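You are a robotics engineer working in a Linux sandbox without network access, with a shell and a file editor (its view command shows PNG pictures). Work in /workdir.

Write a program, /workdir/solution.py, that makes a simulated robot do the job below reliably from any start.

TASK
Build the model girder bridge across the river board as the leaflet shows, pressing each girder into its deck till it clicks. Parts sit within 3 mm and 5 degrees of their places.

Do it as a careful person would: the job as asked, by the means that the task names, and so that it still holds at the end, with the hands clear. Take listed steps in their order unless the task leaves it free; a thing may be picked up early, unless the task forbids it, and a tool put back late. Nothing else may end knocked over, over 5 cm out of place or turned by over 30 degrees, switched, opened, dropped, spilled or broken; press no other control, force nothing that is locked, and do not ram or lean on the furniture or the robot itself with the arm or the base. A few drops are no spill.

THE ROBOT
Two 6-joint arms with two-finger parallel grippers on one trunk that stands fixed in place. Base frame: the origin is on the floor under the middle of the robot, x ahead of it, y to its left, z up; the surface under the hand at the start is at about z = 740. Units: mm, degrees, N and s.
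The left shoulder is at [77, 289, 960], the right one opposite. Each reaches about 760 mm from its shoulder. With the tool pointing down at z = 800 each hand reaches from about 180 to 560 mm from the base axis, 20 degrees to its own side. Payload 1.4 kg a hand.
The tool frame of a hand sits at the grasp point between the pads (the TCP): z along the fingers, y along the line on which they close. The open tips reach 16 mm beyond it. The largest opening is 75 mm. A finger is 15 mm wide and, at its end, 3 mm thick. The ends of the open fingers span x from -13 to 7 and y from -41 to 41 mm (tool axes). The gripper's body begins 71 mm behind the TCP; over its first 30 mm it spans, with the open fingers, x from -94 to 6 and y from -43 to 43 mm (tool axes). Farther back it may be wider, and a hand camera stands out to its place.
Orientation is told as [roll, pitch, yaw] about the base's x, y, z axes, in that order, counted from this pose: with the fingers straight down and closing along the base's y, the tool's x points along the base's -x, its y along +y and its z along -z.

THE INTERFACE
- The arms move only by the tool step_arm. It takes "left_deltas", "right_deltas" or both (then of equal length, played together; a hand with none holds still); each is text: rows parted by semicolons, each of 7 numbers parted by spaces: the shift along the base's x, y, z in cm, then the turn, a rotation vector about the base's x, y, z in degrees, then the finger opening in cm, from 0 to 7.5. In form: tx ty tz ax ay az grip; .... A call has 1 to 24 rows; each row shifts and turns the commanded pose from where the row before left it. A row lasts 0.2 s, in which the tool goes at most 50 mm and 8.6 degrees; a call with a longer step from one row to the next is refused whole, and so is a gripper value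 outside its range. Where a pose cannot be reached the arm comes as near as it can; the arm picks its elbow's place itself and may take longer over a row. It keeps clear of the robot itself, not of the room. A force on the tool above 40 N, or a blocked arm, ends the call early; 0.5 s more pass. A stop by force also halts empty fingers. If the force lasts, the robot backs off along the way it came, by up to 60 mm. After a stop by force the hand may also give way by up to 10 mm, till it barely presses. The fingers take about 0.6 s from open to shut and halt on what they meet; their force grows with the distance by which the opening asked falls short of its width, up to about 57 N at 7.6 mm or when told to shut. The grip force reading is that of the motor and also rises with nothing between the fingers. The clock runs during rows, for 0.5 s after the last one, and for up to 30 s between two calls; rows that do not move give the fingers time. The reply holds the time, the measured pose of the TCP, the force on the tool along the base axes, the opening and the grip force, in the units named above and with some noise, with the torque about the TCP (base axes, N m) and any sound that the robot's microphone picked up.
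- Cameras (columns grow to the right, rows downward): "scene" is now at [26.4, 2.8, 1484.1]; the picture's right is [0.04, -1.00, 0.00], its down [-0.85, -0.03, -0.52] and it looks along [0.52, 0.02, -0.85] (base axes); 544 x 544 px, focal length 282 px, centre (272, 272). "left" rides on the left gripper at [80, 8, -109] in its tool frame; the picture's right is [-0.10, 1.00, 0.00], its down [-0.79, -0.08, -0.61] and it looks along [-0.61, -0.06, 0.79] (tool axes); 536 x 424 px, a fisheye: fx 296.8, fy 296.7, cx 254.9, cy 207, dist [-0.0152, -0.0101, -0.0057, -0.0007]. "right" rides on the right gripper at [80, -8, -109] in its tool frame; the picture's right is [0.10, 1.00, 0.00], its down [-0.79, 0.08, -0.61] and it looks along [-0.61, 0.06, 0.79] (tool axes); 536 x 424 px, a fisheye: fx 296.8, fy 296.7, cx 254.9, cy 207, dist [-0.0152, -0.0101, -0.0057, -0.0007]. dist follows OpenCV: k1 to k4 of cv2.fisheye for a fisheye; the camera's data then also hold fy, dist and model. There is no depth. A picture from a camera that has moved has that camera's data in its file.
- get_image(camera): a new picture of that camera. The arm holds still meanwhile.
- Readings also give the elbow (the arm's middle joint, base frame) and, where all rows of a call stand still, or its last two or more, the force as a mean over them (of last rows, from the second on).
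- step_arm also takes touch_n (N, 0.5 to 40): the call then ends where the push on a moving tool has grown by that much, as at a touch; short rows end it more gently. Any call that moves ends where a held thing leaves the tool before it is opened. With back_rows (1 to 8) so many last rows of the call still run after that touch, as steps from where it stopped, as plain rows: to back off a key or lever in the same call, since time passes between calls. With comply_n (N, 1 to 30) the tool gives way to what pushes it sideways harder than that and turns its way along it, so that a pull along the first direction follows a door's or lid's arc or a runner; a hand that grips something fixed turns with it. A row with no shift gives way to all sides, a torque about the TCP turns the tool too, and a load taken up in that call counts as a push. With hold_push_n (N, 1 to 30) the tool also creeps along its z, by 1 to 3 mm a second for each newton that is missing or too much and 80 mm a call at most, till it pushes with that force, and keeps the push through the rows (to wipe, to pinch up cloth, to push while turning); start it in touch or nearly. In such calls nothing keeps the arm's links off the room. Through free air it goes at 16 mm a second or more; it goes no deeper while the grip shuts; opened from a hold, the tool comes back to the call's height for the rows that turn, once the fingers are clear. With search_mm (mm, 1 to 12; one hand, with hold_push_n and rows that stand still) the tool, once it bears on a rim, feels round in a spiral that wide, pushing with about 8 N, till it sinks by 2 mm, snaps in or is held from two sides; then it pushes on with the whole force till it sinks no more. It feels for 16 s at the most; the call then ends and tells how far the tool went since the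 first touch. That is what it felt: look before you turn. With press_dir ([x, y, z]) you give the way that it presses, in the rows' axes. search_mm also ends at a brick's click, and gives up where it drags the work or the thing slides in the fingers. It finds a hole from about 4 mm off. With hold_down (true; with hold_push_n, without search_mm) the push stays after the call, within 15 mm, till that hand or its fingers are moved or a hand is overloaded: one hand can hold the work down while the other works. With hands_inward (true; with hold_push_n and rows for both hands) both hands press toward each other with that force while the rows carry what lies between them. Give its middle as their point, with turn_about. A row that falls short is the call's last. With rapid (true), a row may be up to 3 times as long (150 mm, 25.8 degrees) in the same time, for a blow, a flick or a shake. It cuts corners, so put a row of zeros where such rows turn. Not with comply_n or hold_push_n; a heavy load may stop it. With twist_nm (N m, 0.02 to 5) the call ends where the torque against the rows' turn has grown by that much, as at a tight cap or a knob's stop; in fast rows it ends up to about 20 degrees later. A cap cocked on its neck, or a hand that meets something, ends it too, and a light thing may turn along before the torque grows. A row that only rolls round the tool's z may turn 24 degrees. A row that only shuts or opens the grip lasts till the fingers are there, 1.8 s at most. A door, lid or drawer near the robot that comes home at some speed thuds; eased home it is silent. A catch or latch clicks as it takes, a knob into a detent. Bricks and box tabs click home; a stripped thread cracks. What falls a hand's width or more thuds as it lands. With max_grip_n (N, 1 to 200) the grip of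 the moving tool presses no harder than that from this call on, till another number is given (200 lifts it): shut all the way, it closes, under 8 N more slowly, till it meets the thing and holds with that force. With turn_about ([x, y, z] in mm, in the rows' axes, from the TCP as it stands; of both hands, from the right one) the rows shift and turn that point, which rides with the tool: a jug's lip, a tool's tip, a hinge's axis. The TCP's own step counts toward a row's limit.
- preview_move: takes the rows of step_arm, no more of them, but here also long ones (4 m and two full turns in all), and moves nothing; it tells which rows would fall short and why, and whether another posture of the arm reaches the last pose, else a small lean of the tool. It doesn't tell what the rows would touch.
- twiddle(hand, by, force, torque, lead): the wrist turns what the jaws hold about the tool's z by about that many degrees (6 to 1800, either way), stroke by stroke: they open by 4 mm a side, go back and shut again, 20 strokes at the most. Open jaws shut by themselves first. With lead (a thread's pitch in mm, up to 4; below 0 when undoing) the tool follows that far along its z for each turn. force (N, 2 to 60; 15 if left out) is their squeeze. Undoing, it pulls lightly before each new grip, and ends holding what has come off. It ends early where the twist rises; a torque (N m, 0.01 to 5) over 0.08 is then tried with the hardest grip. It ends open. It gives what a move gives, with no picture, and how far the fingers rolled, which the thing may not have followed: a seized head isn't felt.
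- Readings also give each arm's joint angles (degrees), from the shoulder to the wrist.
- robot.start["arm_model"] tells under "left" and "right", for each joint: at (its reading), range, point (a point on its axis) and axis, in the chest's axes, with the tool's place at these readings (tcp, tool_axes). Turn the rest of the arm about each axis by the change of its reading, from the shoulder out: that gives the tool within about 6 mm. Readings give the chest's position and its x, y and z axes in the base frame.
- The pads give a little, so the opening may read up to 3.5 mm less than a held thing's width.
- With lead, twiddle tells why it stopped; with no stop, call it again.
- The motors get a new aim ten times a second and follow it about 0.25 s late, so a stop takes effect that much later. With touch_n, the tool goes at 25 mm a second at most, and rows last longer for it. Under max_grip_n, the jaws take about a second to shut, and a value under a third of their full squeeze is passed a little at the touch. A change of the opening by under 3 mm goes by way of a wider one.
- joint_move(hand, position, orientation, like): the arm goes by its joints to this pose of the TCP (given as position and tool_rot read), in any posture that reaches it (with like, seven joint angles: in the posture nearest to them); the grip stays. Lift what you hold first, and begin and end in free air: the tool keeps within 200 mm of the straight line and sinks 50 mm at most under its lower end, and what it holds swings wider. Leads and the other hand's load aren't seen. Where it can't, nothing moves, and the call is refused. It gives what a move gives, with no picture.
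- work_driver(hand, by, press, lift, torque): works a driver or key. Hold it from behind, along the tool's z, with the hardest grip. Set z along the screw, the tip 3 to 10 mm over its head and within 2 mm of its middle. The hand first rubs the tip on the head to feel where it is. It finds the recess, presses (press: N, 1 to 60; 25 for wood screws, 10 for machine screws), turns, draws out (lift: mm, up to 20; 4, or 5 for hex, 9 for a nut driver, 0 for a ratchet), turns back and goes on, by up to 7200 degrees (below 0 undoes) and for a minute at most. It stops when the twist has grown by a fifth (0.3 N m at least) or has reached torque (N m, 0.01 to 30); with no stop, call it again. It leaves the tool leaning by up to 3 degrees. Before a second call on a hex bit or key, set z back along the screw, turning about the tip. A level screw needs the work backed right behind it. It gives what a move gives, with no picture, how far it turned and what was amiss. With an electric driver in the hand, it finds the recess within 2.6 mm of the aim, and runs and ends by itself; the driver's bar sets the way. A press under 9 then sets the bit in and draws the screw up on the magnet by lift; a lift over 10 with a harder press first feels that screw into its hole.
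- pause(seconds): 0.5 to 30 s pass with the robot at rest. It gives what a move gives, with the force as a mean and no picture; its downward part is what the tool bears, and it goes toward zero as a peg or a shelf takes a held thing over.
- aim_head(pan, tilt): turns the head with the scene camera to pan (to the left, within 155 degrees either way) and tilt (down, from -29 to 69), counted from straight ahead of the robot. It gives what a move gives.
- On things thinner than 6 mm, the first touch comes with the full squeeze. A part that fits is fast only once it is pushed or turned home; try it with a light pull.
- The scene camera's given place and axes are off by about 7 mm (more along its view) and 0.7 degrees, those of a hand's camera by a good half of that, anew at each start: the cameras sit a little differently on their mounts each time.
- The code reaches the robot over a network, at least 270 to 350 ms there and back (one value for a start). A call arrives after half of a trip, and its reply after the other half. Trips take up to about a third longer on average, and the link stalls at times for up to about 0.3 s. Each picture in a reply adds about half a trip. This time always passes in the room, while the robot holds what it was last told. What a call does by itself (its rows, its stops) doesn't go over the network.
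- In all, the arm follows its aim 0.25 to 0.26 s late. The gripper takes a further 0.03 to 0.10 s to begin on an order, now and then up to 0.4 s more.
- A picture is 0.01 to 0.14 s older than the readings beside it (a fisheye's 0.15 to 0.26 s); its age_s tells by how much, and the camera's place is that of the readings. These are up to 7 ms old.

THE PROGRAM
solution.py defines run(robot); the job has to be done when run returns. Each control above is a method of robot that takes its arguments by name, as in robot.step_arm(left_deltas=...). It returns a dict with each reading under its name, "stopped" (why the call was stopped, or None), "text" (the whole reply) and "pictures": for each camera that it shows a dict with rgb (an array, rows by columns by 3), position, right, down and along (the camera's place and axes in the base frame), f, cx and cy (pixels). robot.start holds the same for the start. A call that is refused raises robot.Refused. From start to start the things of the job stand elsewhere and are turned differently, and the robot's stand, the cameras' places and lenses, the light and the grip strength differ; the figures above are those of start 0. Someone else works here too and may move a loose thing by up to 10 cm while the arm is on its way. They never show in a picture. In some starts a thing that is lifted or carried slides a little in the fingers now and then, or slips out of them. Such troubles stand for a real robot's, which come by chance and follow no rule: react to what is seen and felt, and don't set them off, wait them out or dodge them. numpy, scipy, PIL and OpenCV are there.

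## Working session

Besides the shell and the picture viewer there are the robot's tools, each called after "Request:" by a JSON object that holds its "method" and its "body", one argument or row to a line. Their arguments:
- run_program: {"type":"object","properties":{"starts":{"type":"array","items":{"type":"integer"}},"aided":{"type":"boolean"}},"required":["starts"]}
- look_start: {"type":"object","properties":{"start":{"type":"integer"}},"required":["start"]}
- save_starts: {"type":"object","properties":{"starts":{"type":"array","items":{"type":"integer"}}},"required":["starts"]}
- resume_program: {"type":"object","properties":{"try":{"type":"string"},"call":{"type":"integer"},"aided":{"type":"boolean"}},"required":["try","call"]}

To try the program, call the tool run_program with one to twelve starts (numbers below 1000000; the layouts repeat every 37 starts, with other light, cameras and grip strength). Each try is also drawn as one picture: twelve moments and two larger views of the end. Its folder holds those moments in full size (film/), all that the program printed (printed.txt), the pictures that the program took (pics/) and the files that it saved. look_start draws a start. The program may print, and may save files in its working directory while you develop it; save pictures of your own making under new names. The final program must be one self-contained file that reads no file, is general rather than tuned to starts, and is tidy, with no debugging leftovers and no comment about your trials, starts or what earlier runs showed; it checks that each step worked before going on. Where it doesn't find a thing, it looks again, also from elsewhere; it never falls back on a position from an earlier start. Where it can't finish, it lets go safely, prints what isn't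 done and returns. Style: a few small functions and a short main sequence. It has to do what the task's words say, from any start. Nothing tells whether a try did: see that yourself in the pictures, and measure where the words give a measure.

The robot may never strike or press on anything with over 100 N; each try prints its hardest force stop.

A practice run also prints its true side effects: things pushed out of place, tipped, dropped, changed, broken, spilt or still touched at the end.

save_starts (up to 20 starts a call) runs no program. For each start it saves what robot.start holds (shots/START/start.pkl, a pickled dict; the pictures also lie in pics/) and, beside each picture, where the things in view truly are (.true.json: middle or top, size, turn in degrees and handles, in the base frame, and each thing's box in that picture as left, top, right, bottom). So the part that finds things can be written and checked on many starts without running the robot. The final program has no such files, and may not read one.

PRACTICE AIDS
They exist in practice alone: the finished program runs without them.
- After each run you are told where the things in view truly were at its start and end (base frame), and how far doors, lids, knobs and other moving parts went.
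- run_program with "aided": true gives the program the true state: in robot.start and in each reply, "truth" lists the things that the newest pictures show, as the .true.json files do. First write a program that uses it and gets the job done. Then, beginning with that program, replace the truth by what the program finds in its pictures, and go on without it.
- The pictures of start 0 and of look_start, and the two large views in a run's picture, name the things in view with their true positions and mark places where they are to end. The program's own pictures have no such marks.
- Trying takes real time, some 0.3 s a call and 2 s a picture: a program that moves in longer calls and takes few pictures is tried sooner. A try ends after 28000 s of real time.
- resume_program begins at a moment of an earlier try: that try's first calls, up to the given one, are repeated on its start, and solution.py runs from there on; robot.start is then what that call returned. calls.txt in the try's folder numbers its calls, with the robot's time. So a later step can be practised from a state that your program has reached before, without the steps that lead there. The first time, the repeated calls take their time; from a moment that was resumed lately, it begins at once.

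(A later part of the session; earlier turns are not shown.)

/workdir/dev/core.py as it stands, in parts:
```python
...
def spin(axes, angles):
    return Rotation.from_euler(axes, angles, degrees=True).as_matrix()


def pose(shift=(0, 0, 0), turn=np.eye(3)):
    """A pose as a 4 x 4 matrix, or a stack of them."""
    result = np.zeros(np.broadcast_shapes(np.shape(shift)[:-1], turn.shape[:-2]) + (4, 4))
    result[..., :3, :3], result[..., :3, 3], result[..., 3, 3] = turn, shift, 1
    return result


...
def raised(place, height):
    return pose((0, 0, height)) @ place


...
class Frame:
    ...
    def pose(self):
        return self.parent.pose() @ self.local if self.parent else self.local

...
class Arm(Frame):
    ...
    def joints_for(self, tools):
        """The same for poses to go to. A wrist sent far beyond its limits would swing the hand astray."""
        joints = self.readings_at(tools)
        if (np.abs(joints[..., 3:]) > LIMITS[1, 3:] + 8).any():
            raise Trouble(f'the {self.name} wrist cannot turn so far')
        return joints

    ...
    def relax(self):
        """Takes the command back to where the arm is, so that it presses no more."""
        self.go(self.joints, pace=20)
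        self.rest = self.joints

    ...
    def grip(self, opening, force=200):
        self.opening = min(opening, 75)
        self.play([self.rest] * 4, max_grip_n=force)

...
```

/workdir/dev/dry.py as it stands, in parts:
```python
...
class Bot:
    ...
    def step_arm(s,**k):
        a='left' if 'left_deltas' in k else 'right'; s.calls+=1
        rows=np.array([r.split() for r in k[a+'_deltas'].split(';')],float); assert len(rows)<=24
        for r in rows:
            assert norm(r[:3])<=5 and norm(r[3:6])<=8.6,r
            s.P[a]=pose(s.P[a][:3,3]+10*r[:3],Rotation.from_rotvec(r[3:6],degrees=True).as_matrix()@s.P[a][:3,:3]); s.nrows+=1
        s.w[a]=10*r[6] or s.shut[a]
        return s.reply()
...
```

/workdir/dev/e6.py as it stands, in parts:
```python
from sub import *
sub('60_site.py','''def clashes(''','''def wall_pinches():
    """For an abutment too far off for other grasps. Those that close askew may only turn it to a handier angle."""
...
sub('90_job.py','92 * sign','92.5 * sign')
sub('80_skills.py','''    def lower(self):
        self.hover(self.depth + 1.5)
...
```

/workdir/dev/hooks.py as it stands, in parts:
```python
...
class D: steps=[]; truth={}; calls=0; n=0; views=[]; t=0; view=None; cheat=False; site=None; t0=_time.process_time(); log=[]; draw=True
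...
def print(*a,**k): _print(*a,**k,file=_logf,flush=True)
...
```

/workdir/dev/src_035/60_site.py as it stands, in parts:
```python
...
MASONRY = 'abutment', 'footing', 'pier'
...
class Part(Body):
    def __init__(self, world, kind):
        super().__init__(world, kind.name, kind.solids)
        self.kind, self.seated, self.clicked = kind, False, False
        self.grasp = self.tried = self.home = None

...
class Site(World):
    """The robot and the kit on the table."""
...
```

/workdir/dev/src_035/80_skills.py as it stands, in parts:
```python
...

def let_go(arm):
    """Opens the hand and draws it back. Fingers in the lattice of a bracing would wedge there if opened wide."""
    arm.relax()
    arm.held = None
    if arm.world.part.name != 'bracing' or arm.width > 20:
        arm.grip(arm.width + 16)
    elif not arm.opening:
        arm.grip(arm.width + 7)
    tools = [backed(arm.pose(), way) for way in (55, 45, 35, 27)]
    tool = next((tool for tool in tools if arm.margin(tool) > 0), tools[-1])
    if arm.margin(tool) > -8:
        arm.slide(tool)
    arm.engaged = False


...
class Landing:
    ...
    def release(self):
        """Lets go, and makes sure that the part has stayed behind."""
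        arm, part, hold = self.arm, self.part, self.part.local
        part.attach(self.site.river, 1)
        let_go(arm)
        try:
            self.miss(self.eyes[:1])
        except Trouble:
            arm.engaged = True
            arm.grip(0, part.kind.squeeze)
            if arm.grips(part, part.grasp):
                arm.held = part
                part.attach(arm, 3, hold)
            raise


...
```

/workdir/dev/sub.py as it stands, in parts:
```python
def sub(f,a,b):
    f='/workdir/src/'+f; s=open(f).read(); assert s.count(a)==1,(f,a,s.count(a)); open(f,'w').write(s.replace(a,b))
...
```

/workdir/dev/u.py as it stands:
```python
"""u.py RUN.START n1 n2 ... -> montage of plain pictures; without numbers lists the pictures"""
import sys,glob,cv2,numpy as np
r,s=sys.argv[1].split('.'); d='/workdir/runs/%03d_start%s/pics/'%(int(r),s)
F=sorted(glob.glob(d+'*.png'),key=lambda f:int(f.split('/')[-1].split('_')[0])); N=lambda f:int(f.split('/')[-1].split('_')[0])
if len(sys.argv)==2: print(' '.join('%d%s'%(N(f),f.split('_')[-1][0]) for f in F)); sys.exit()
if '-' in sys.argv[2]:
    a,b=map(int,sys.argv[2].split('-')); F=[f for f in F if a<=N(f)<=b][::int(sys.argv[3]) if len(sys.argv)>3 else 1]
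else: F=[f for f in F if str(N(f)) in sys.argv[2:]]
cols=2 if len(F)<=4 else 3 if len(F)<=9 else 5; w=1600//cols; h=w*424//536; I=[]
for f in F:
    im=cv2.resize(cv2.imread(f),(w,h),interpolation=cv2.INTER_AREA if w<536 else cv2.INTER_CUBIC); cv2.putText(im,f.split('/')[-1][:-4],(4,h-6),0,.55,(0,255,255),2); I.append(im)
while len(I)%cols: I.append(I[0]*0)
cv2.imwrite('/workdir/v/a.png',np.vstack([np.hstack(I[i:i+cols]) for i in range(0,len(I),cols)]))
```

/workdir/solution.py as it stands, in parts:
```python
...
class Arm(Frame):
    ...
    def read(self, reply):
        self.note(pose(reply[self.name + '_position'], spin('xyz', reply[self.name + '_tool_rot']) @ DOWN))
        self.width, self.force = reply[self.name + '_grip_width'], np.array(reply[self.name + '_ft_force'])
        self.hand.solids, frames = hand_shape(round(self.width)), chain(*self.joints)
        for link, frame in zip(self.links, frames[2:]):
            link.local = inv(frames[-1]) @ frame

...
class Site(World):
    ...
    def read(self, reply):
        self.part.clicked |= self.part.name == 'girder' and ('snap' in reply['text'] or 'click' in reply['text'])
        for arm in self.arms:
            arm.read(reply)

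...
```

View /workdir/v/a.png

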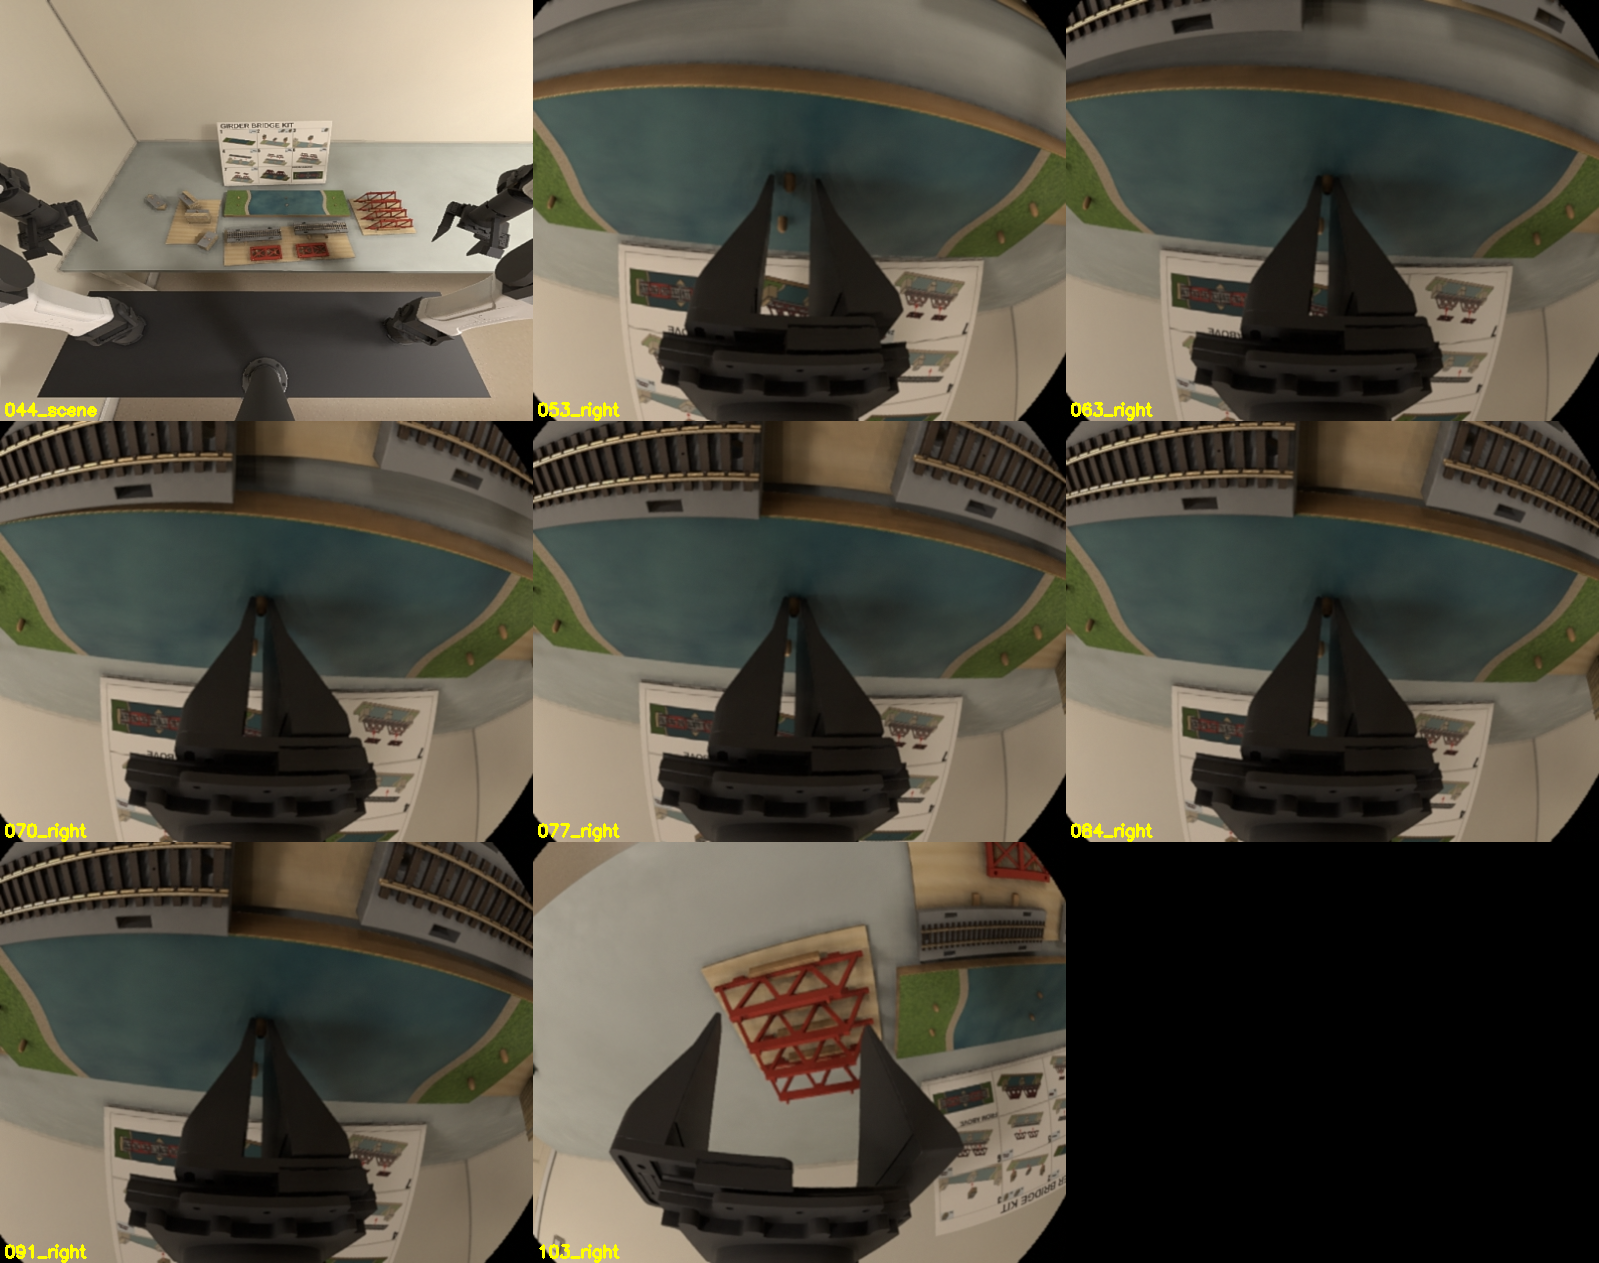

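```bash
cd /workdir; python dev/u.py 35.1018 147-235
```

```text
(no output)
```

View /workdir/v/a.png

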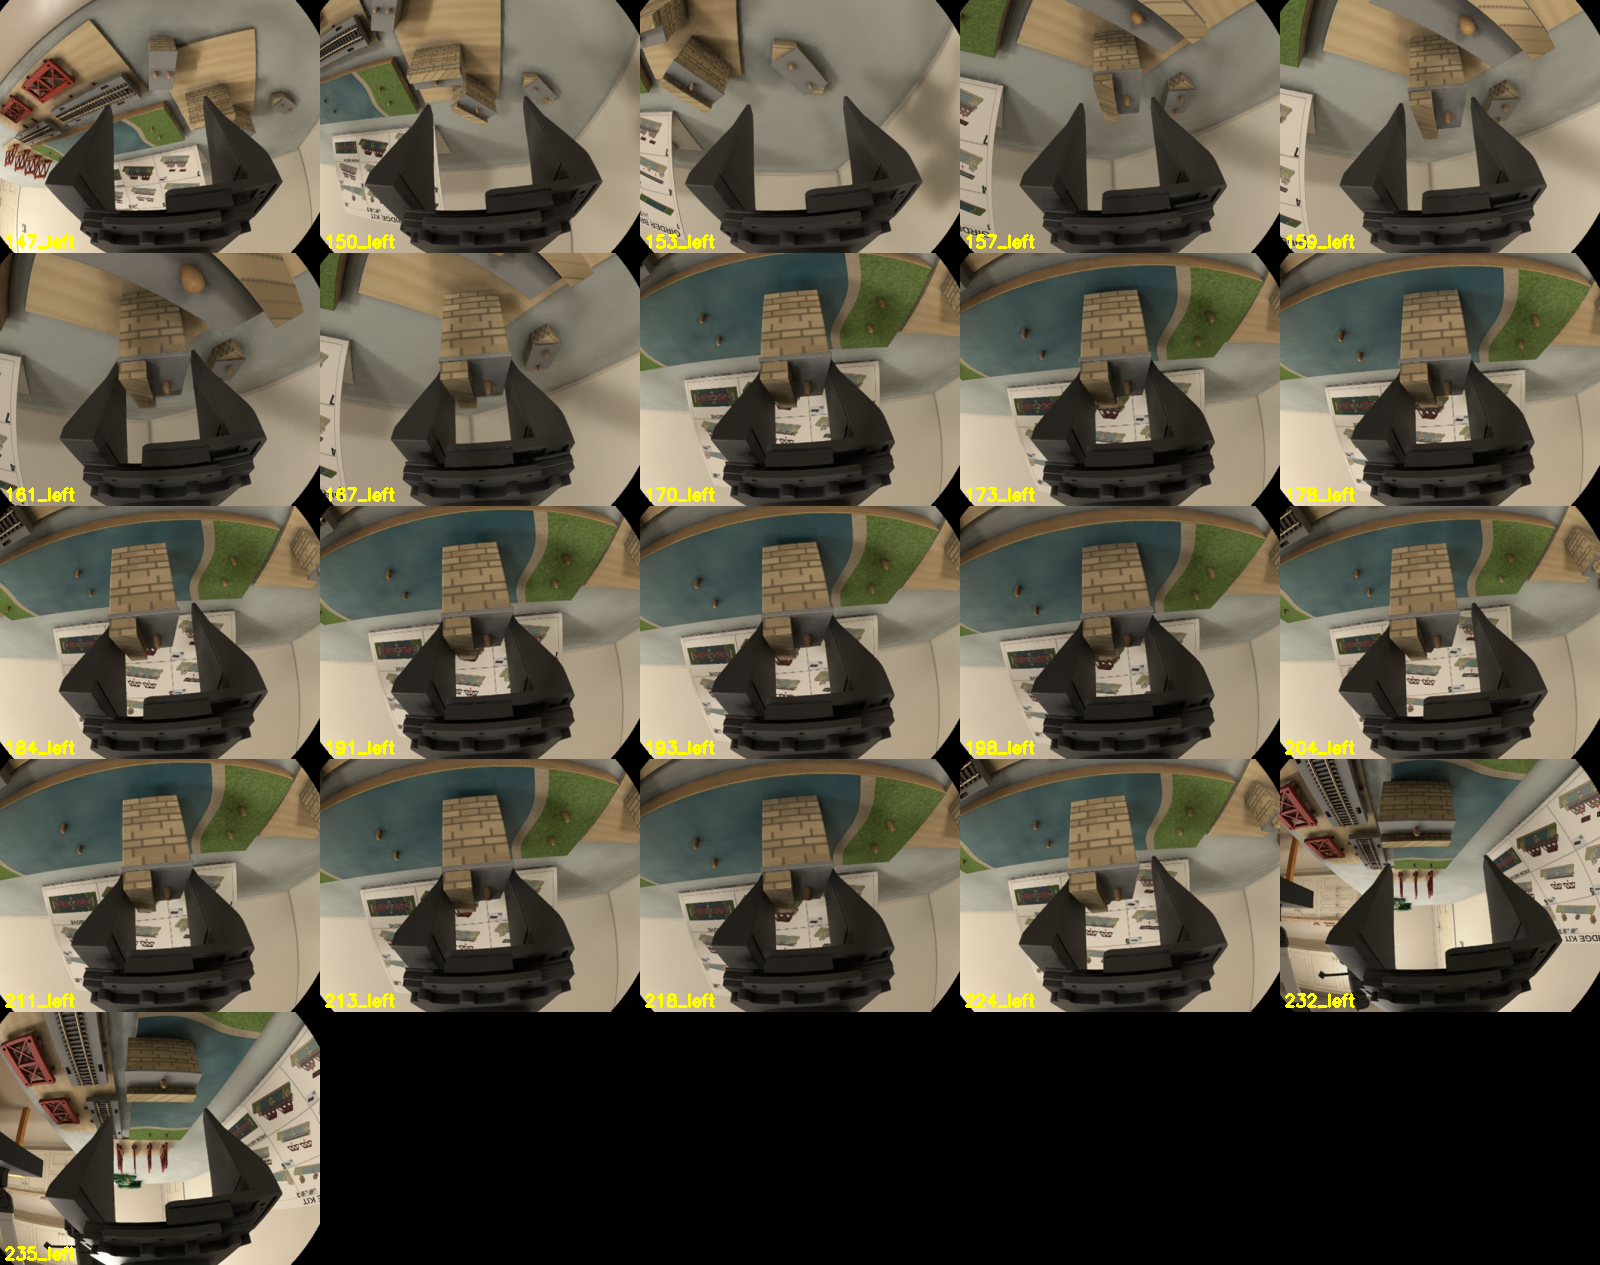

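```bash
cd /workdir; cat > dev/cling.py <<'E'
import numpy as np
from scipy.spatial.transform import Rotation
VARIANT='@V@'
def run(robot):
    r=robot.start; w=r['left_grip_width']; R=Rotation.from_euler('xyz',r['left_tool_rot'],degrees=True).as_matrix()@np.diag([-1.,1,-1])
    print('start',r['left_position'],r['left_tool_rot'],w,r['left_grasp_force'])
    def go(d,g,n=4,a=(0,0,0),**k):
        row=' '.join('%.4f'%v for v in (*np.array(d)/10/n,*np.array(a)/n,g/10))
        q=robot.step_arm(left_deltas=';'.join([row]*n),**k); print(np.round(d),g,q['left_position'],q['left_tool_rot'],q['left_grip_width'],q['left_ft_force'],q['stopped'])
    def see():
        q=robot.get_image(camera='left'); print('   ',[(t['centre'],t['yaw'],t['tilt']) for t in q['truth'] if 'abut' in t['name']])
    see(); g=w+16; go((0,0,0),g,5,max_grip_n=200); see()
    if VARIANT=='down': go((0,0,-8),g); see()
    if VARIANT=='down4': go((0,0,-4),g); see()
    if VARIANT=='wide': g=75; go((0,0,0),g,5); see()
    go(-55*R[:,2],g,6); see()
E
sed 's/@V@/base/' dev/cling.py > solution.py; sed -n 160,174p runs/035_start1018/calls.txt
```

```text
160 289.6 s get_image
161 292.0 s step_arm
162 293.2 s step_arm
163 294.4 s step_arm
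164 296.3 s step_arm
165 296.6 s get_image
166 298.9 s step_arm
167 300.9 s step_arm
168 302.9 s step_arm
169 304.9 s step_arm
170 305.2 s get_image
171 309.3 s step_arm
172 310.8 s step_arm
173 312.9 s step_arm
174 316.8 s preview_move
```

Request:
{"method": "resume_program", "body": {
  "try": "035_start1018",
  "call": 167,
  "aided": true
}}

```text
start 1018: the program ran to its end; ended at 307 s after 5 calls; force stops 0; side effects: bridge abutment1 is still touched; picture: runs/036_start1018/film.png
truly, at the start (base frame, mm): river board middle [589.0, -78.0, 755.0], turned -90.0 degrees; stone abutment middle [578.0, 284.0, 779.0], turned -48.0 degrees; stone abutment middle [494.0, 235.0, 779.0], turned -180.0 degrees; pointed pier footing middle [593.0, 419.0, 754.0], turned -47.0 degrees; stone pier middle [381.0, 189.0, 768.0], turned 65.0 degrees; top bracing middle [344.0, -151.0, 757.0], turned -85.0 degrees; top bracing middle [331.0, -2.0, 757.0], turned -85.0 degrees; bridge deck middle [450.0, -190.0, 760.0], turned 94.0 degrees; bridge deck middle [414.0, 39.0, 760.0], turned -85.0 degrees; lattice girder middle [452.0, -431.0, 787.0], turned -86.0 degrees; lattice girder middle [501.0, -427.0, 787.0], turned -86.0 degrees; lattice girder middle [551.0, -424.0, 787.0], turned -86.0 degrees; lattice girder middle [601.0, -421.0, 787.0], turned -86.0 degrees; masonry board middle [495.0, 255.0, 743.0], turned -90.0 degrees; girder board middle [526.0, -426.0, 750.0], turned -86.0 degrees
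truly, at the end (base frame, mm): river board middle [555.0, -75.0, 755.0], turned -90.0 degrees; stone abutment middle [508.0, -1.0, 836.0], turned -90.0 degrees; stone abutment middle [494.0, 235.0, 779.0], turned -180.0 degrees; pointed pier footing middle [593.0, 419.0, 754.0], turned -47.0 degrees; stone pier middle [381.0, 189.0, 768.0], turned 65.0 degrees; top bracing middle [334.0, -149.0, 757.0], turned -87.0 degrees; top bracing middle [326.0, 1.0, 757.0], turned -87.0 degrees; bridge deck middle [431.0, -192.0, 760.0], turned 91.0 degrees; bridge deck middle [410.0, 38.0, 760.0], turned -87.0 degrees; lattice girder middle [452.0, -431.0, 787.0], turned -86.0 degrees; lattice girder middle [501.0, -427.0, 787.0], turned -86.0 degrees; lattice girder middle [551.0, -424.0, 787.0], turned -86.0 degrees; lattice girder middle [601.0, -421.0, 787.0], turned -86.0 degrees; deck board middle [372.0, -72.0, 746.0], turned -87.0 degrees; masonry board middle [495.0, 255.0, 743.0], turned -90.0 degrees; bridge leaflet middle [811.0, -34.0, 873.0], turned -87.0 degrees
start [539.3, 15.6, 805.4] [2.1, -32.2, 8.1] 38.8 17.3
    [([537.0, 13.0, 793.0], -90.0, 0), ([494.0, 235.0, 779.0], -180.0, 0)]
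[0 0 0] 54.8 [539.8, 14.3, 805.2] [2.2, -32.6, 8.0] 55.5 [4.0, -3.2, 0.8] None
    [([539.0, 7.0, 795.0], -89.0, 6), ([494.0, 235.0, 779.0], -180.0, 0)]
[-29.  -6.  47.] 54.8 [510.1, 9.3, 849.7] [2.3, -32.0, 7.5] 55.5 [8.6, -6.1, -1.6] None
    [([508.0, -1.0, 836.0], -90.0, 1), ([494.0, 235.0, 779.0], -180.0, 0)]
```

```bash
cd /workdir; sed 's/@V@/down/' dev/cling.py > solution.py
```

```text
(no output)
```

Request:
{"method": "resume_program", "body": {
  "try": "035_start1018",
  "call": 167,
  "aided": true
}}

```text
start 1018: the program ran to its end; ended at 309 s after 7 calls; force stops 0; side effects: none; picture: runs/037_start1018/film.png
truly, at the start (base frame, mm): river board middle [589.0, -78.0, 755.0], turned -90.0 degrees; stone abutment middle [578.0, 284.0, 779.0], turned -48.0 degrees; stone abutment middle [494.0, 235.0, 779.0], turned -180.0 degrees; pointed pier footing middle [593.0, 419.0, 754.0], turned -47.0 degrees; stone pier middle [381.0, 189.0, 768.0], turned 65.0 degrees; top bracing middle [344.0, -151.0, 757.0], turned -85.0 degrees; top bracing middle [331.0, -2.0, 757.0], turned -85.0 degrees; bridge deck middle [450.0, -190.0, 760.0], turned 94.0 degrees; bridge deck middle [414.0, 39.0, 760.0], turned -85.0 degrees; lattice girder middle [452.0, -431.0, 787.0], turned -86.0 degrees; lattice girder middle [501.0, -427.0, 787.0], turned -86.0 degrees; lattice girder middle [551.0, -424.0, 787.0], turned -86.0 degrees; lattice girder middle [601.0, -421.0, 787.0], turned -86.0 degrees; masonry board middle [495.0, 255.0, 743.0], turned -90.0 degrees; girder board middle [526.0, -426.0, 750.0], turned -86.0 degrees
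truly, at the end (base frame, mm): river board middle [555.0, -75.0, 755.0], turned -90.0 degrees; stone abutment middle [540.0, 9.0, 793.0], turned -88.0 degrees; stone abutment middle [494.0, 235.0, 779.0], turned -180.0 degrees; pointed pier footing middle [593.0, 419.0, 754.0], turned -47.0 degrees; stone pier middle [381.0, 189.0, 768.0], turned 65.0 degrees; top bracing middle [334.0, -149.0, 757.0], turned -87.0 degrees; top bracing middle [326.0, 1.0, 757.0], turned -87.0 degrees; bridge deck middle [431.0, -192.0, 760.0], turned 91.0 degrees; bridge deck middle [410.0, 38.0, 760.0], turned -87.0 degrees; lattice girder middle [452.0, -431.0, 787.0], turned -86.0 degrees; lattice girder middle [501.0, -427.0, 787.0], turned -86.0 degrees; lattice girder middle [551.0, -424.0, 787.0], turned -86.0 degrees; lattice girder middle [601.0, -421.0, 787.0], turned -86.0 degrees; deck board middle [372.0, -72.0, 746.0], turned -87.0 degrees; masonry board middle [495.0, 255.0, 743.0], turned -90.0 degrees; bridge leaflet middle [811.0, -34.0, 873.0], turned -87.0 degrees
start [539.3, 15.6, 805.4] [2.1, -32.2, 8.1] 38.8 17.3
    [([537.0, 13.0, 793.0], -90.0, 0), ([494.0, 235.0, 779.0], -180.0, 0)]
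[0 0 0] 54.8 [539.8, 14.3, 805.2] [2.2, -32.6, 8.0] 55.5 [4.0, -3.2, 0.8] None
    [([539.0, 7.0, 795.0], -89.0, 6), ([494.0, 235.0, 779.0], -180.0, 0)]
[ 0  0 -8] 54.8 [542.6, 12.8, 803.4] [1.5, -33.2, 8.4] 55.5 [-0.5, 0.4, 4.4] None
    [([541.0, 6.0, 795.0], -88.0, 7), ([494.0, 235.0, 779.0], -180.0, 0)]
[-29.  -6.  47.] 54.8 [512.1, 8.9, 842.3] [2.0, -32.5, 7.7] 55.5 [4.8, -3.8, -1.2] None
    [([540.0, 9.0, 793.0], -88.0, 0), ([494.0, 235.0, 779.0], -180.0, 0)]
```

Request:
{"method": "resume_program", "body": {
  "try": "033_start1004",
  "call": 264,
  "aided": true
}}

```text
start 1004: the program ran to its end; ended at 523 s after 7 calls; force stops 0; side effects: bridge abutment1 is still touched; picture: runs/038_start1004/film.png
truly, at the start (base frame, mm): river board middle [594.0, -20.0, 755.0], turned -92.0 degrees; stone abutment middle [473.0, 492.0, 773.0], turned 11.0 degrees; stone abutment middle [398.0, 307.0, 779.0], turned 122.0 degrees; pointed pier footing middle [299.0, 284.0, 754.0], turned -16.0 degrees; stone pier middle [679.0, 266.0, 762.0], turned 71.0 degrees; top bracing middle [342.0, -95.0, 757.0], turned -90.0 degrees; top bracing middle [342.0, 55.0, 757.0], turned -90.0 degrees; bridge deck middle [428.0, -128.0, 760.0], turned -90.0 degrees; bridge deck middle [428.0, 88.0, 760.0], turned -90.0 degrees; lattice girder middle [453.0, -373.0, 787.0], turned -91.0 degrees; lattice girder middle [503.0, -374.0, 787.0], turned -91.0 degrees; lattice girder middle [553.0, -375.0, 787.0], turned -91.0 degrees; lattice girder middle [603.0, -375.0, 787.0], turned -91.0 degrees; deck board middle [385.0, -20.0, 746.0], turned -90.0 degrees; girder board middle [528.0, -374.0, 750.0], turned -91.0 degrees; masonry board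 middle [495.0, 320.0, 743.0], turned -90.0 degrees
truly, at the end (base frame, mm): river board middle [552.0, -20.0, 755.0], turned -92.0 degrees; stone abutment middle [509.0, 64.0, 829.0], turned -60.0 degrees; stone abutment middle [558.0, 161.0, 793.0], turned 88.0 degrees; pointed pier footing middle [552.0, -21.0, 774.0], turned -92.0 degrees; top bracing middle [337.0, -94.0, 757.0], turned -91.0 degrees; top bracing middle [339.0, 56.0, 757.0], turned -91.0 degrees; bridge deck middle [423.0, -128.0, 760.0], turned -91.0 degrees; bridge deck middle [426.0, 88.0, 760.0], turned -91.0 degrees; lattice girder middle [453.0, -373.0, 787.0], turned -91.0 degrees; lattice girder middle [503.0, -374.0, 787.0], turned -91.0 degrees; lattice girder middle [553.0, -375.0, 787.0], turned -91.0 degrees; lattice girder middle [603.0, -375.0, 787.0], turned -91.0 degrees; deck board middle [381.0, -19.0, 746.0], turned -91.0 degrees; masonry board middle [495.0, 320.0, 743.0], turned -90.0 degrees; bridge leaflet middle [829.0, -49.0, 873.0], turned -91.0 degrees; girder board middle [528.0, -374.0, 750.0], turned -91.0 degrees
start [534.0, 67.9, 806.7] [-2.2, -29.7, 30.2] 38.9 19.7
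    [([536.0, 70.0, 793.0], -62.0, 0), ([558.0, 161.0, 793.0], 88.0, 0)]
[0 0 0] 54.9 [536.0, 67.6, 806.8] [-2.8, -29.9, 30.5] 55.0 [4.6, -3.0, -1.1] None
    [([534.0, 75.0, 793.0], -61.0, 0), ([558.0, 161.0, 793.0], 88.0, 0)]
[ 0  0 -8] 54.9 [536.2, 68.9, 804.7] [-2.3, -30.6, 30.3] 54.8 [3.3, -2.9, 6.4] None
    [([534.0, 76.0, 793.0], -61.0, 0), ([558.0, 161.0, 793.0], 88.0, 0)]
[-25. -12.  48.] 54.9 [510.6, 54.5, 843.4] [-2.5, -29.6, 30.1] 54.9 [1.7, -0.9, -3.1] None
    [([509.0, 64.0, 829.0], -60.0, 2), ([558.0, 161.0, 793.0], 88.0, 0)]
```

```bash
cd /workdir; python - <<'E'
s=open('dev/cling.py').read()
s=s.replace("    go(-55*R[:,2],g,6); see()","""    if VARIANT=='deep':
        go((0,0,-10),g); go((0,0,-10),g); see(); go((0,0,14),g); see()
    if VARIANT=='rock':
        go((0,0,-8),g); go((0,0,0),g,3,12*R[:,1]); see(); go((0,0,0),g,5,-24*R[:,1]); see(); go((0,0,6),g,3,12*R[:,1]); see()
    if VARIANT=='slow':
        pass
    go(-55*R[:,2],g,6); see()""")
open('dev/cling.py','w').write(s)
E
sed 's/@V@/deep/' dev/cling.py > solution.py
```

```text
(no output)
```

Request:
{"method": "resume_program", "body": {
  "try": "033_start1004",
  "call": 264,
  "aided": true
}}

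```text
start 1004: the program ran to its end; ended at 526 s after 10 calls; force stops 0; side effects: bridge abutment1 is still touched; picture: runs/039_start1004/film.png
truly, at the start (base frame, mm): river board middle [594.0, -20.0, 755.0], turned -92.0 degrees; stone abutment middle [473.0, 492.0, 773.0], turned 11.0 degrees; stone abutment middle [398.0, 307.0, 779.0], turned 122.0 degrees; pointed pier footing middle [299.0, 284.0, 754.0], turned -16.0 degrees; stone pier middle [679.0, 266.0, 762.0], turned 71.0 degrees; top bracing middle [342.0, -95.0, 757.0], turned -90.0 degrees; top bracing middle [342.0, 55.0, 757.0], turned -90.0 degrees; bridge deck middle [428.0, -128.0, 760.0], turned -90.0 degrees; bridge deck middle [428.0, 88.0, 760.0], turned -90.0 degrees; lattice girder middle [453.0, -373.0, 787.0], turned -91.0 degrees; lattice girder middle [503.0, -374.0, 787.0], turned -91.0 degrees; lattice girder middle [553.0, -375.0, 787.0], turned -91.0 degrees; lattice girder middle [603.0, -375.0, 787.0], turned -91.0 degrees; deck board middle [385.0, -20.0, 746.0], turned -90.0 degrees; girder board middle [528.0, -374.0, 750.0], turned -91.0 degrees; masonry board middle [495.0, 320.0, 743.0], turned -90.0 degrees
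truly, at the end (base frame, mm): river board middle [552.0, -20.0, 755.0], turned -92.0 degrees; stone abutment middle [509.0, 64.0, 832.0], turned -60.0 degrees; stone abutment middle [558.0, 161.0, 793.0], turned 88.0 degrees; pointed pier footing middle [552.0, -21.0, 774.0], turned -92.0 degrees; top bracing middle [337.0, -94.0, 757.0], turned -91.0 degrees; top bracing middle [339.0, 56.0, 757.0], turned -91.0 degrees; bridge deck middle [423.0, -128.0, 760.0], turned -91.0 degrees; bridge deck middle [426.0, 88.0, 760.0], turned -91.0 degrees; lattice girder middle [453.0, -373.0, 787.0], turned -91.0 degrees; lattice girder middle [503.0, -374.0, 787.0], turned -91.0 degrees; lattice girder middle [553.0, -375.0, 787.0], turned -91.0 degrees; lattice girder middle [603.0, -375.0, 787.0], turned -91.0 degrees; deck board middle [381.0, -19.0, 746.0], turned -91.0 degrees; masonry board middle [495.0, 320.0, 743.0], turned -90.0 degrees; bridge leaflet middle [829.0, -49.0, 873.0], turned -91.0 degrees; girder board middle [528.0, -374.0, 750.0], turned -91.0 degrees
start [534.0, 67.9, 806.7] [-2.2, -29.7, 30.2] 38.9 19.7
    [([536.0, 70.0, 793.0], -62.0, 0), ([558.0, 161.0, 793.0], 88.0, 0)]
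[0 0 0] 54.9 [536.0, 67.6, 806.9] [-2.8, -29.9, 30.5] 55.0 [4.9, -3.0, -0.8] None
    [([534.0, 75.0, 793.0], -61.0, 0), ([558.0, 161.0, 793.0], 88.0, 0)]
[  0   0 -10] 54.9 [536.4, 69.2, 804.0] [-2.0, -31.0, 30.1] 55.2 [1.7, -3.2, 7.9] None
[  0   0 -10] 54.9 [539.9, 70.3, 800.9] [-1.9, -32.4, 30.2] 55.2 [-6.4, 1.7, 14.8] None
    [([538.0, 77.0, 793.0], -60.0, 0), ([558.0, 161.0, 793.0], 88.0, 0)]
[ 0  0 14] 54.9 [540.4, 69.1, 804.8] [-2.4, -31.9, 30.3] 55.2 [-0.6, 0.7, 2.5] None
    [([539.0, 76.0, 793.0], -60.0, 0), ([558.0, 161.0, 793.0], 88.0, 0)]
[-25. -12.  48.] 54.9 [510.6, 55.6, 847.0] [-2.6, -29.7, 30.2] 55.0 [5.1, -3.5, -2.7] None
    [([509.0, 64.0, 832.0], -60.0, 2), ([558.0, 161.0, 793.0], 88.0, 0)]
```

```bash
cd /workdir; sed 's/@V@/rock/' dev/cling.py > solution.py
```

```text
(no output)
```

Request:
{"method": "resume_program", "body": {
  "try": "033_start1004",
  "call": 264,
  "aided": true
}}

```text
start 1004: the program ran to its end; ended at 529 s after 12 calls; force stops 0; side effects: bridge abutment1 is still touched; picture: runs/040_start1004/film.png
truly, at the start (base frame, mm): river board middle [594.0, -20.0, 755.0], turned -92.0 degrees; stone abutment middle [473.0, 492.0, 773.0], turned 11.0 degrees; stone abutment middle [398.0, 307.0, 779.0], turned 122.0 degrees; pointed pier footing middle [299.0, 284.0, 754.0], turned -16.0 degrees; stone pier middle [679.0, 266.0, 762.0], turned 71.0 degrees; top bracing middle [342.0, -95.0, 757.0], turned -90.0 degrees; top bracing middle [342.0, 55.0, 757.0], turned -90.0 degrees; bridge deck middle [428.0, -128.0, 760.0], turned -90.0 degrees; bridge deck middle [428.0, 88.0, 760.0], turned -90.0 degrees; lattice girder middle [453.0, -373.0, 787.0], turned -91.0 degrees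; lattice girder middle [503.0, -374.0, 787.0], turned -91.0 degrees; lattice girder middle [553.0, -375.0, 787.0], turned -91.0 degrees; lattice girder middle [603.0, -375.0, 787.0], turned -91.0 degrees; deck board middle [385.0, -20.0, 746.0], turned -90.0 degrees; girder board middle [528.0, -374.0, 750.0], turned -91.0 degrees; masonry board middle [495.0, 320.0, 743.0], turned -90.0 degrees
truly, at the end (base frame, mm): river board middle [552.0, -20.0, 755.0], turned -92.0 degrees; stone abutment middle [508.0, 63.0, 835.0], turned -59.0 degrees; stone abutment middle [558.0, 161.0, 793.0], turned 88.0 degrees; pointed pier footing middle [552.0, -21.0, 774.0], turned -92.0 degrees; top bracing middle [337.0, -94.0, 757.0], turned -91.0 degrees; top bracing middle [339.0, 56.0, 757.0], turned -91.0 degrees; bridge deck middle [423.0, -128.0, 760.0], turned -91.0 degrees; bridge deck middle [426.0, 88.0, 760.0], turned -91.0 degrees; lattice girder middle [453.0, -373.0, 787.0], turned -91.0 degrees; lattice girder middle [503.0, -374.0, 787.0], turned -91.0 degrees; lattice girder middle [553.0, -375.0, 787.0], turned -91.0 degrees; lattice girder middle [603.0, -375.0, 787.0], turned -91.0 degrees; deck board middle [381.0, -19.0, 746.0], turned -91.0 degrees; masonry board middle [495.0, 320.0, 743.0], turned -90.0 degrees; bridge leaflet middle [829.0, -49.0, 873.0], turned -91.0 degrees; girder board middle [528.0, -374.0, 750.0], turned -91.0 degrees
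start [534.0, 67.9, 806.7] [-2.2, -29.7, 30.2] 38.9 19.7
    [([536.0, 70.0, 793.0], -62.0, 0), ([558.0, 161.0, 793.0], 88.0, 0)]
[0 0 0] 54.9 [536.0, 67.6, 806.9] [-2.8, -29.9, 30.5] 55.0 [4.9, -3.0, -0.8] None
    [([534.0, 75.0, 793.0], -61.0, 0), ([558.0, 161.0, 793.0], 88.0, 0)]
[ 0  0 -8] 54.9 [536.3, 68.9, 804.9] [-2.2, -30.7, 30.3] 55.0 [4.1, -3.9, 5.6] None
[0 0 0] 54.9 [540.1, 70.9, 808.8] [-1.8, -20.3, 30.0] 55.1 [-7.0, 2.2, 10.9] None
    [([538.0, 77.0, 797.0], -60.0, 6), ([558.0, 161.0, 793.0], 88.0, 0)]
[0 0 0] 54.9 [539.3, 67.8, 802.6] [-3.5, -43.1, 31.7] 54.8 [5.8, -2.9, 0.5] None
    [([536.0, 76.0, 793.0], -60.0, 0), ([558.0, 161.0, 793.0], 88.0, 0)]
[0 0 6] 54.9 [535.7, 66.0, 807.2] [-3.1, -30.0, 30.6] 54.8 [-7.1, 4.2, 0.5] None
    [([534.0, 73.0, 794.0], -59.0, 1), ([558.0, 161.0, 793.0], 88.0, 0)]
[-25. -12.  48.] 54.9 [509.5, 54.2, 850.3] [-2.9, -29.2, 30.3] 54.8 [4.3, -2.7, -3.1] None
    [([508.0, 63.0, 835.0], -59.0, 3), ([558.0, 161.0, 793.0], 88.0, 0)]
```

```bash
cd /workdir; python - <<'E'
s=open('dev/cling.py').read()
s=s.replace("    if VARIANT=='slow':\n        pass\n","""    if VARIANT=='many':
        Y=R[:,1]; X=np.cross(Y,(0,0,1)); X/=np.linalg.norm(X); Z=np.array([0,0,1.]); O=(0,0,0)
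        def test(name):
            go(18*Z,g); q=robot.get_image(camera='left'); T=[(t['centre'],t['yaw'],t['tilt']) for t in q['truth'] if 'abut' in t['name']]; print('TEST',name,T)
            if max(t[0][2] for t in T)<796: return True
            go(-18*Z,g)
        for name,moves in [('roll',[(O,12*X),(O,-24*X),(O,12*X)]),('yaw',[(O,15*Z),(O,-30*Z),(O,15*Z)]),('along',[(15*X,O),(-30*X,O),(15*X,O)]),('across',[(12*Y,O),(-24*Y,O),(12*Y,O)])]:
            go(-10*Z,g)
            for d,a in moves: go(d,g,5,a)
            go(10*Z,g)
            if test(name): return
        go(O,0,5); go(O,g,5)
        test('hard')
""")
s=s.replace("; print(np.round(d),g,","; VARIANT=='many' or print(np.round(d),g,")
open('dev/cling.py','w').write(s)
E
sed 's/@V@/many/' dev/cling.py > solution.py
```

```text
(no output)
```

Request:
{"method": "resume_program", "body": {
  "try": "033_start1004",
  "call": 264,
  "aided": true
}}

```text
start 1004: the program ran to its end; ended at 529 s after 10 calls; force stops 0; side effects: none; picture: runs/041_start1004/film.png
truly, at the start (base frame, mm): river board middle [594.0, -20.0, 755.0], turned -92.0 degrees; stone abutment middle [473.0, 492.0, 773.0], turned 11.0 degrees; stone abutment middle [398.0, 307.0, 779.0], turned 122.0 degrees; pointed pier footing middle [299.0, 284.0, 754.0], turned -16.0 degrees; stone pier middle [679.0, 266.0, 762.0], turned 71.0 degrees; top bracing middle [342.0, -95.0, 757.0], turned -90.0 degrees; top bracing middle [342.0, 55.0, 757.0], turned -90.0 degrees; bridge deck middle [428.0, -128.0, 760.0], turned -90.0 degrees; bridge deck middle [428.0, 88.0, 760.0], turned -90.0 degrees; lattice girder middle [453.0, -373.0, 787.0], turned -91.0 degrees; lattice girder middle [503.0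, -374.0, 787.0], turned -91.0 degrees; lattice girder middle [553.0, -375.0, 787.0], turned -91.0 degrees; lattice girder middle [603.0, -375.0, 787.0], turned -91.0 degrees; deck board middle [385.0, -20.0, 746.0], turned -90.0 degrees; girder board middle [528.0, -374.0, 750.0], turned -91.0 degrees; masonry board middle [495.0, 320.0, 743.0], turned -90.0 degrees
truly, at the end (base frame, mm): river board middle [552.0, -20.0, 755.0], turned -92.0 degrees; stone abutment middle [544.0, 73.0, 793.0], turned -60.0 degrees; stone abutment middle [558.0, 161.0, 793.0], turned 88.0 degrees; pointed pier footing middle [552.0, -21.0, 774.0], turned -92.0 degrees; top bracing middle [337.0, -94.0, 757.0], turned -91.0 degrees; top bracing middle [339.0, 56.0, 757.0], turned -91.0 degrees; bridge deck middle [423.0, -128.0, 760.0], turned -91.0 degrees; bridge deck middle [426.0, 88.0, 760.0], turned -91.0 degrees; lattice girder middle [453.0, -373.0, 787.0], turned -91.0 degrees; lattice girder middle [503.0, -374.0, 787.0], turned -91.0 degrees; lattice girder middle [553.0, -375.0, 787.0], turned -91.0 degrees; lattice girder middle [603.0, -375.0, 787.0], turned -91.0 degrees; deck board middle [381.0, -19.0, 746.0], turned -91.0 degrees; masonry board middle [495.0, 320.0, 743.0], turned -90.0 degrees; bridge leaflet middle [829.0, -49.0, 873.0], turned -91.0 degrees; girder board middle [528.0, -374.0, 750.0], turned -91.0 degrees
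start [534.0, 67.9, 806.7] [-2.2, -29.7, 30.2] 38.9 19.7
    [([536.0, 70.0, 793.0], -62.0, 0), ([558.0, 161.0, 793.0], 88.0, 0)]
    [([534.0, 75.0, 793.0], -61.0, 0), ([558.0, 161.0, 793.0], 88.0, 0)]
TEST roll [([544.0, 73.0, 793.0], -60.0, 0), ([558.0, 161.0, 793.0], 88.0, 0)]
```

```bash
cd /workdir/dev; cat > e7.py <<'E'
from sub import *
sub('80_skills.py','''def let_go(arm):
''','''def lever_off(arm):
    """Rocks the open hand sideways with a light push, to free a standing part that clings to a finger."""
    tool = raised(arm.pose(), -10)
    for angle in 0, 12, -12, 0:
        arm.go(arm.joints_for(tool @ pose(turn=spin('x', angle))), pace=20)
    arm.relax()


def let_go(arm, clinging=False):
''')
sub('80_skills.py','''        arm.grip(arm.width + 7)
''','''        arm.grip(arm.width + 7)
    if clinging:
        lever_off(arm)
''')
sub('80_skills.py','''        let_go(arm)
        try:
''','''        let_go(arm, part.clings)
        try:
''')
sub('80_skills.py','''                arm.held = part
''','''                arm.held, part.clings = part, part.name in MASONRY
''')
sub('60_site.py','''        self.kind, self.seated, self.clicked = kind, False, False
''','''        self.kind = kind
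        self.seated = self.clicked = self.clings = False
''')
E
python e7.py; cat > cl2.py <<'E'
def trial(robot):
    pics={a:robot.get_image(camera=a)['pictures'][a] for a in('left','right')}
    robot.start=dict(robot.start,pictures=pics)
    site=Site(robot); arm=site.arms[1]; site.part=site.parts['abutment'][0]; arm.opening=0
    def T(): 
        robot.get_image(camera='left'); _print([(t['centre'],t['yaw'],t['tilt']) for t in D.truth if 'abut' in t['name']])
    T(); let_go(arm,True); T()
    for n,k,r in D.steps: _print(n,r['left_position'],r['left_tool_rot'],r['left_grip_width'],r['left_ft_force'],r['stopped'])
E
cd ..; ./build.sh dev dev/cl2.py
```

```text
(no output)
```

Request:
{"method": "resume_program", "body": {
  "try": "033_start1004",
  "call": 264,
  "aided": true
}}

```text
start 1004: the program ran to its end; ended at 537 s after 12 calls; force stops 0; side effects: none; picture: runs/042_start1004/film.png
truly, at the start (base frame, mm): river board middle [594.0, -20.0, 755.0], turned -92.0 degrees; stone abutment middle [473.0, 492.0, 773.0], turned 11.0 degrees; stone abutment middle [398.0, 307.0, 779.0], turned 122.0 degrees; pointed pier footing middle [299.0, 284.0, 754.0], turned -16.0 degrees; stone pier middle [679.0, 266.0, 762.0], turned 71.0 degrees; top bracing middle [342.0, -95.0, 757.0], turned -90.0 degrees; top bracing middle [342.0, 55.0, 757.0], turned -90.0 degrees; bridge deck middle [428.0, -128.0, 760.0], turned -90.0 degrees; bridge deck middle [428.0, 88.0, 760.0], turned -90.0 degrees; lattice girder middle [453.0, -373.0, 787.0], turned -91.0 degrees; lattice girder middle [503.0, -374.0, 787.0], turned -91.0 degrees; lattice girder middle [553.0, -375.0, 787.0], turned -91.0 degrees; lattice girder middle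 [603.0, -375.0, 787.0], turned -91.0 degrees; deck board middle [385.0, -20.0, 746.0], turned -90.0 degrees; girder board middle [528.0, -374.0, 750.0], turned -91.0 degrees; masonry board middle [495.0, 320.0, 743.0], turned -90.0 degrees
truly, at the end (base frame, mm): river board middle [552.0, -20.0, 755.0], turned -92.0 degrees; stone abutment middle [542.0, 72.0, 793.0], turned -53.0 degrees; stone abutment middle [558.0, 161.0, 793.0], turned 88.0 degrees; pointed pier footing middle [552.0, -21.0, 774.0], turned -92.0 degrees; top bracing middle [337.0, -94.0, 757.0], turned -91.0 degrees; top bracing middle [339.0, 56.0, 757.0], turned -91.0 degrees; bridge deck middle [423.0, -128.0, 760.0], turned -91.0 degrees; bridge deck middle [426.0, 88.0, 760.0], turned -91.0 degrees; lattice girder middle [453.0, -373.0, 787.0], turned -91.0 degrees; lattice girder middle [503.0, -374.0, 787.0], turned -91.0 degrees; lattice girder middle [553.0, -375.0, 787.0], turned -91.0 degrees; lattice girder middle [603.0, -375.0, 787.0], turned -91.0 degrees; deck board middle [381.0, -19.0, 746.0], turned -91.0 degrees; masonry board middle [495.0, 320.0, 743.0], turned -90.0 degrees; bridge leaflet middle [829.0, -49.0, 873.0], turned -91.0 degrees; girder board middle [528.0, -374.0, 750.0], turned -91.0 degrees
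[([536.0, 69.0, 793.0], -62.0, 0), ([558.0, 161.0, 793.0], 88.0, 0)]
[([542.0, 72.0, 793.0], -53.0, 0), ([558.0, 161.0, 793.0], 88.0, 0)]
4 [534.0, 67.8, 806.7] [-2.2, -29.7, 30.2] 38.9 [0.9, -0.5, -0.5] None
5 [535.9, 67.5, 806.8] [-2.8, -29.9, 30.5] 54.8 [4.4, -2.8, -1.6] None
6 [539.8, 69.4, 804.2] [-3.1, -31.3, 30.7] 54.6 [1.9, -3.7, 9.0] None
7 [549.5, 71.2, 807.8] [-15.8, -33.6, 32.2] 54.7 [1.5, -1.0, 9.8] None
8 [539.3, 67.6, 800.5] [8.4, -30.6, 30.5] 54.7 [-6.6, 4.7, 1.8] None
9 [536.9, 66.9, 795.5] [-3.4, -30.1, 31.3] 54.7 [-1.6, 0.3, -1.0] None
10 [537.4, 65.8, 794.8] [-3.8, -30.3, 31.3] 54.7 [4.3, -2.6, 0.4] None
11 [512.6, 53.8, 842.4] [-4.3, -30.1, 31.3] 54.7 [5.0, -2.2, 0.0] None
calls 12 t 535.9 cpu 6
```

Request:
{"method": "resume_program", "body": {
  "try": "035_start1018",
  "call": 167,
  "aided": true
}}

```text
start 1018: the program ran to its end; ended at 323 s after 12 calls; force stops 0; side effects: none; picture: runs/043_start1018/film.png
truly, at the start (base frame, mm): river board middle [589.0, -78.0, 755.0], turned -90.0 degrees; stone abutment middle [578.0, 284.0, 779.0], turned -48.0 degrees; stone abutment middle [494.0, 235.0, 779.0], turned -180.0 degrees; pointed pier footing middle [593.0, 419.0, 754.0], turned -47.0 degrees; stone pier middle [381.0, 189.0, 768.0], turned 65.0 degrees; top bracing middle [344.0, -151.0, 757.0], turned -85.0 degrees; top bracing middle [331.0, -2.0, 757.0], turned -85.0 degrees; bridge deck middle [450.0, -190.0, 760.0], turned 94.0 degrees; bridge deck middle [414.0, 39.0, 760.0], turned -85.0 degrees; lattice girder middle [452.0, -431.0, 787.0], turned -86.0 degrees; lattice girder middle [501.0, -427.0, 787.0], turned -86.0 degrees; lattice girder middle [551.0, -424.0, 787.0], turned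 -86.0 degrees; lattice girder middle [601.0, -421.0, 787.0], turned -86.0 degrees; masonry board middle [495.0, 255.0, 743.0], turned -90.0 degrees; girder board middle [526.0, -426.0, 750.0], turned -86.0 degrees
truly, at the end (base frame, mm): river board middle [555.0, -75.0, 755.0], turned -90.0 degrees; stone abutment middle [538.0, 12.0, 793.0], turned -90.0 degrees; stone abutment middle [494.0, 235.0, 779.0], turned -180.0 degrees; pointed pier footing middle [593.0, 419.0, 754.0], turned -47.0 degrees; stone pier middle [381.0, 189.0, 768.0], turned 65.0 degrees; top bracing middle [334.0, -149.0, 757.0], turned -87.0 degrees; top bracing middle [326.0, 1.0, 757.0], turned -87.0 degrees; bridge deck middle [431.0, -192.0, 760.0], turned 91.0 degrees; bridge deck middle [410.0, 38.0, 760.0], turned -87.0 degrees; lattice girder middle [452.0, -431.0, 787.0], turned -86.0 degrees; lattice girder middle [501.0, -427.0, 787.0], turned -86.0 degrees; lattice girder middle [551.0, -424.0, 787.0], turned -86.0 degrees; lattice girder middle [601.0, -421.0, 787.0], turned -86.0 degrees; deck board middle [372.0, -72.0, 746.0], turned -87.0 degrees; masonry board middle [495.0, 255.0, 743.0], turned -90.0 degrees; bridge leaflet middle [811.0, -34.0, 873.0], turned -87.0 degrees
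[([538.0, 13.0, 793.0], -90.0, 0), ([494.0, 235.0, 779.0], -180.0, 0)]
[([538.0, 12.0, 793.0], -90.0, 0), ([494.0, 235.0, 779.0], -180.0, 0)]
4 [539.8, 15.2, 805.6] [2.2, -32.4, 8.1] 38.8 [-0.6, 1.1, -0.4] None
5 [539.1, 15.6, 805.8] [2.3, -32.2, 8.0] 55.4 [-1.7, 1.5, -0.2] None
6 [543.4, 12.0, 802.9] [1.1, -33.3, 8.6] 55.4 [-0.6, 0.2, 5.7] None
7 [538.6, 14.7, 794.6] [-9.4, -32.4, 8.0] 55.4 [5.2, -4.0, -1.1] None
8 [532.6, 18.4, 793.3] [15.1, -31.2, 7.1] 55.4 [7.0, -5.1, -1.2] None
9 [543.0, 10.7, 801.0] [1.1, -33.4, 9.1] 55.4 [-7.5, 5.5, 1.8] None
10 [541.2, 10.4, 798.9] [1.3, -33.3, 8.7] 55.4 [0.4, 0.2, -1.8] None
11 [513.4, 4.5, 845.7] [1.3, -33.3, 8.5] 55.4 [-4.8, 4.5, -1.3] None
calls 12 t 322.2 cpu 7
```

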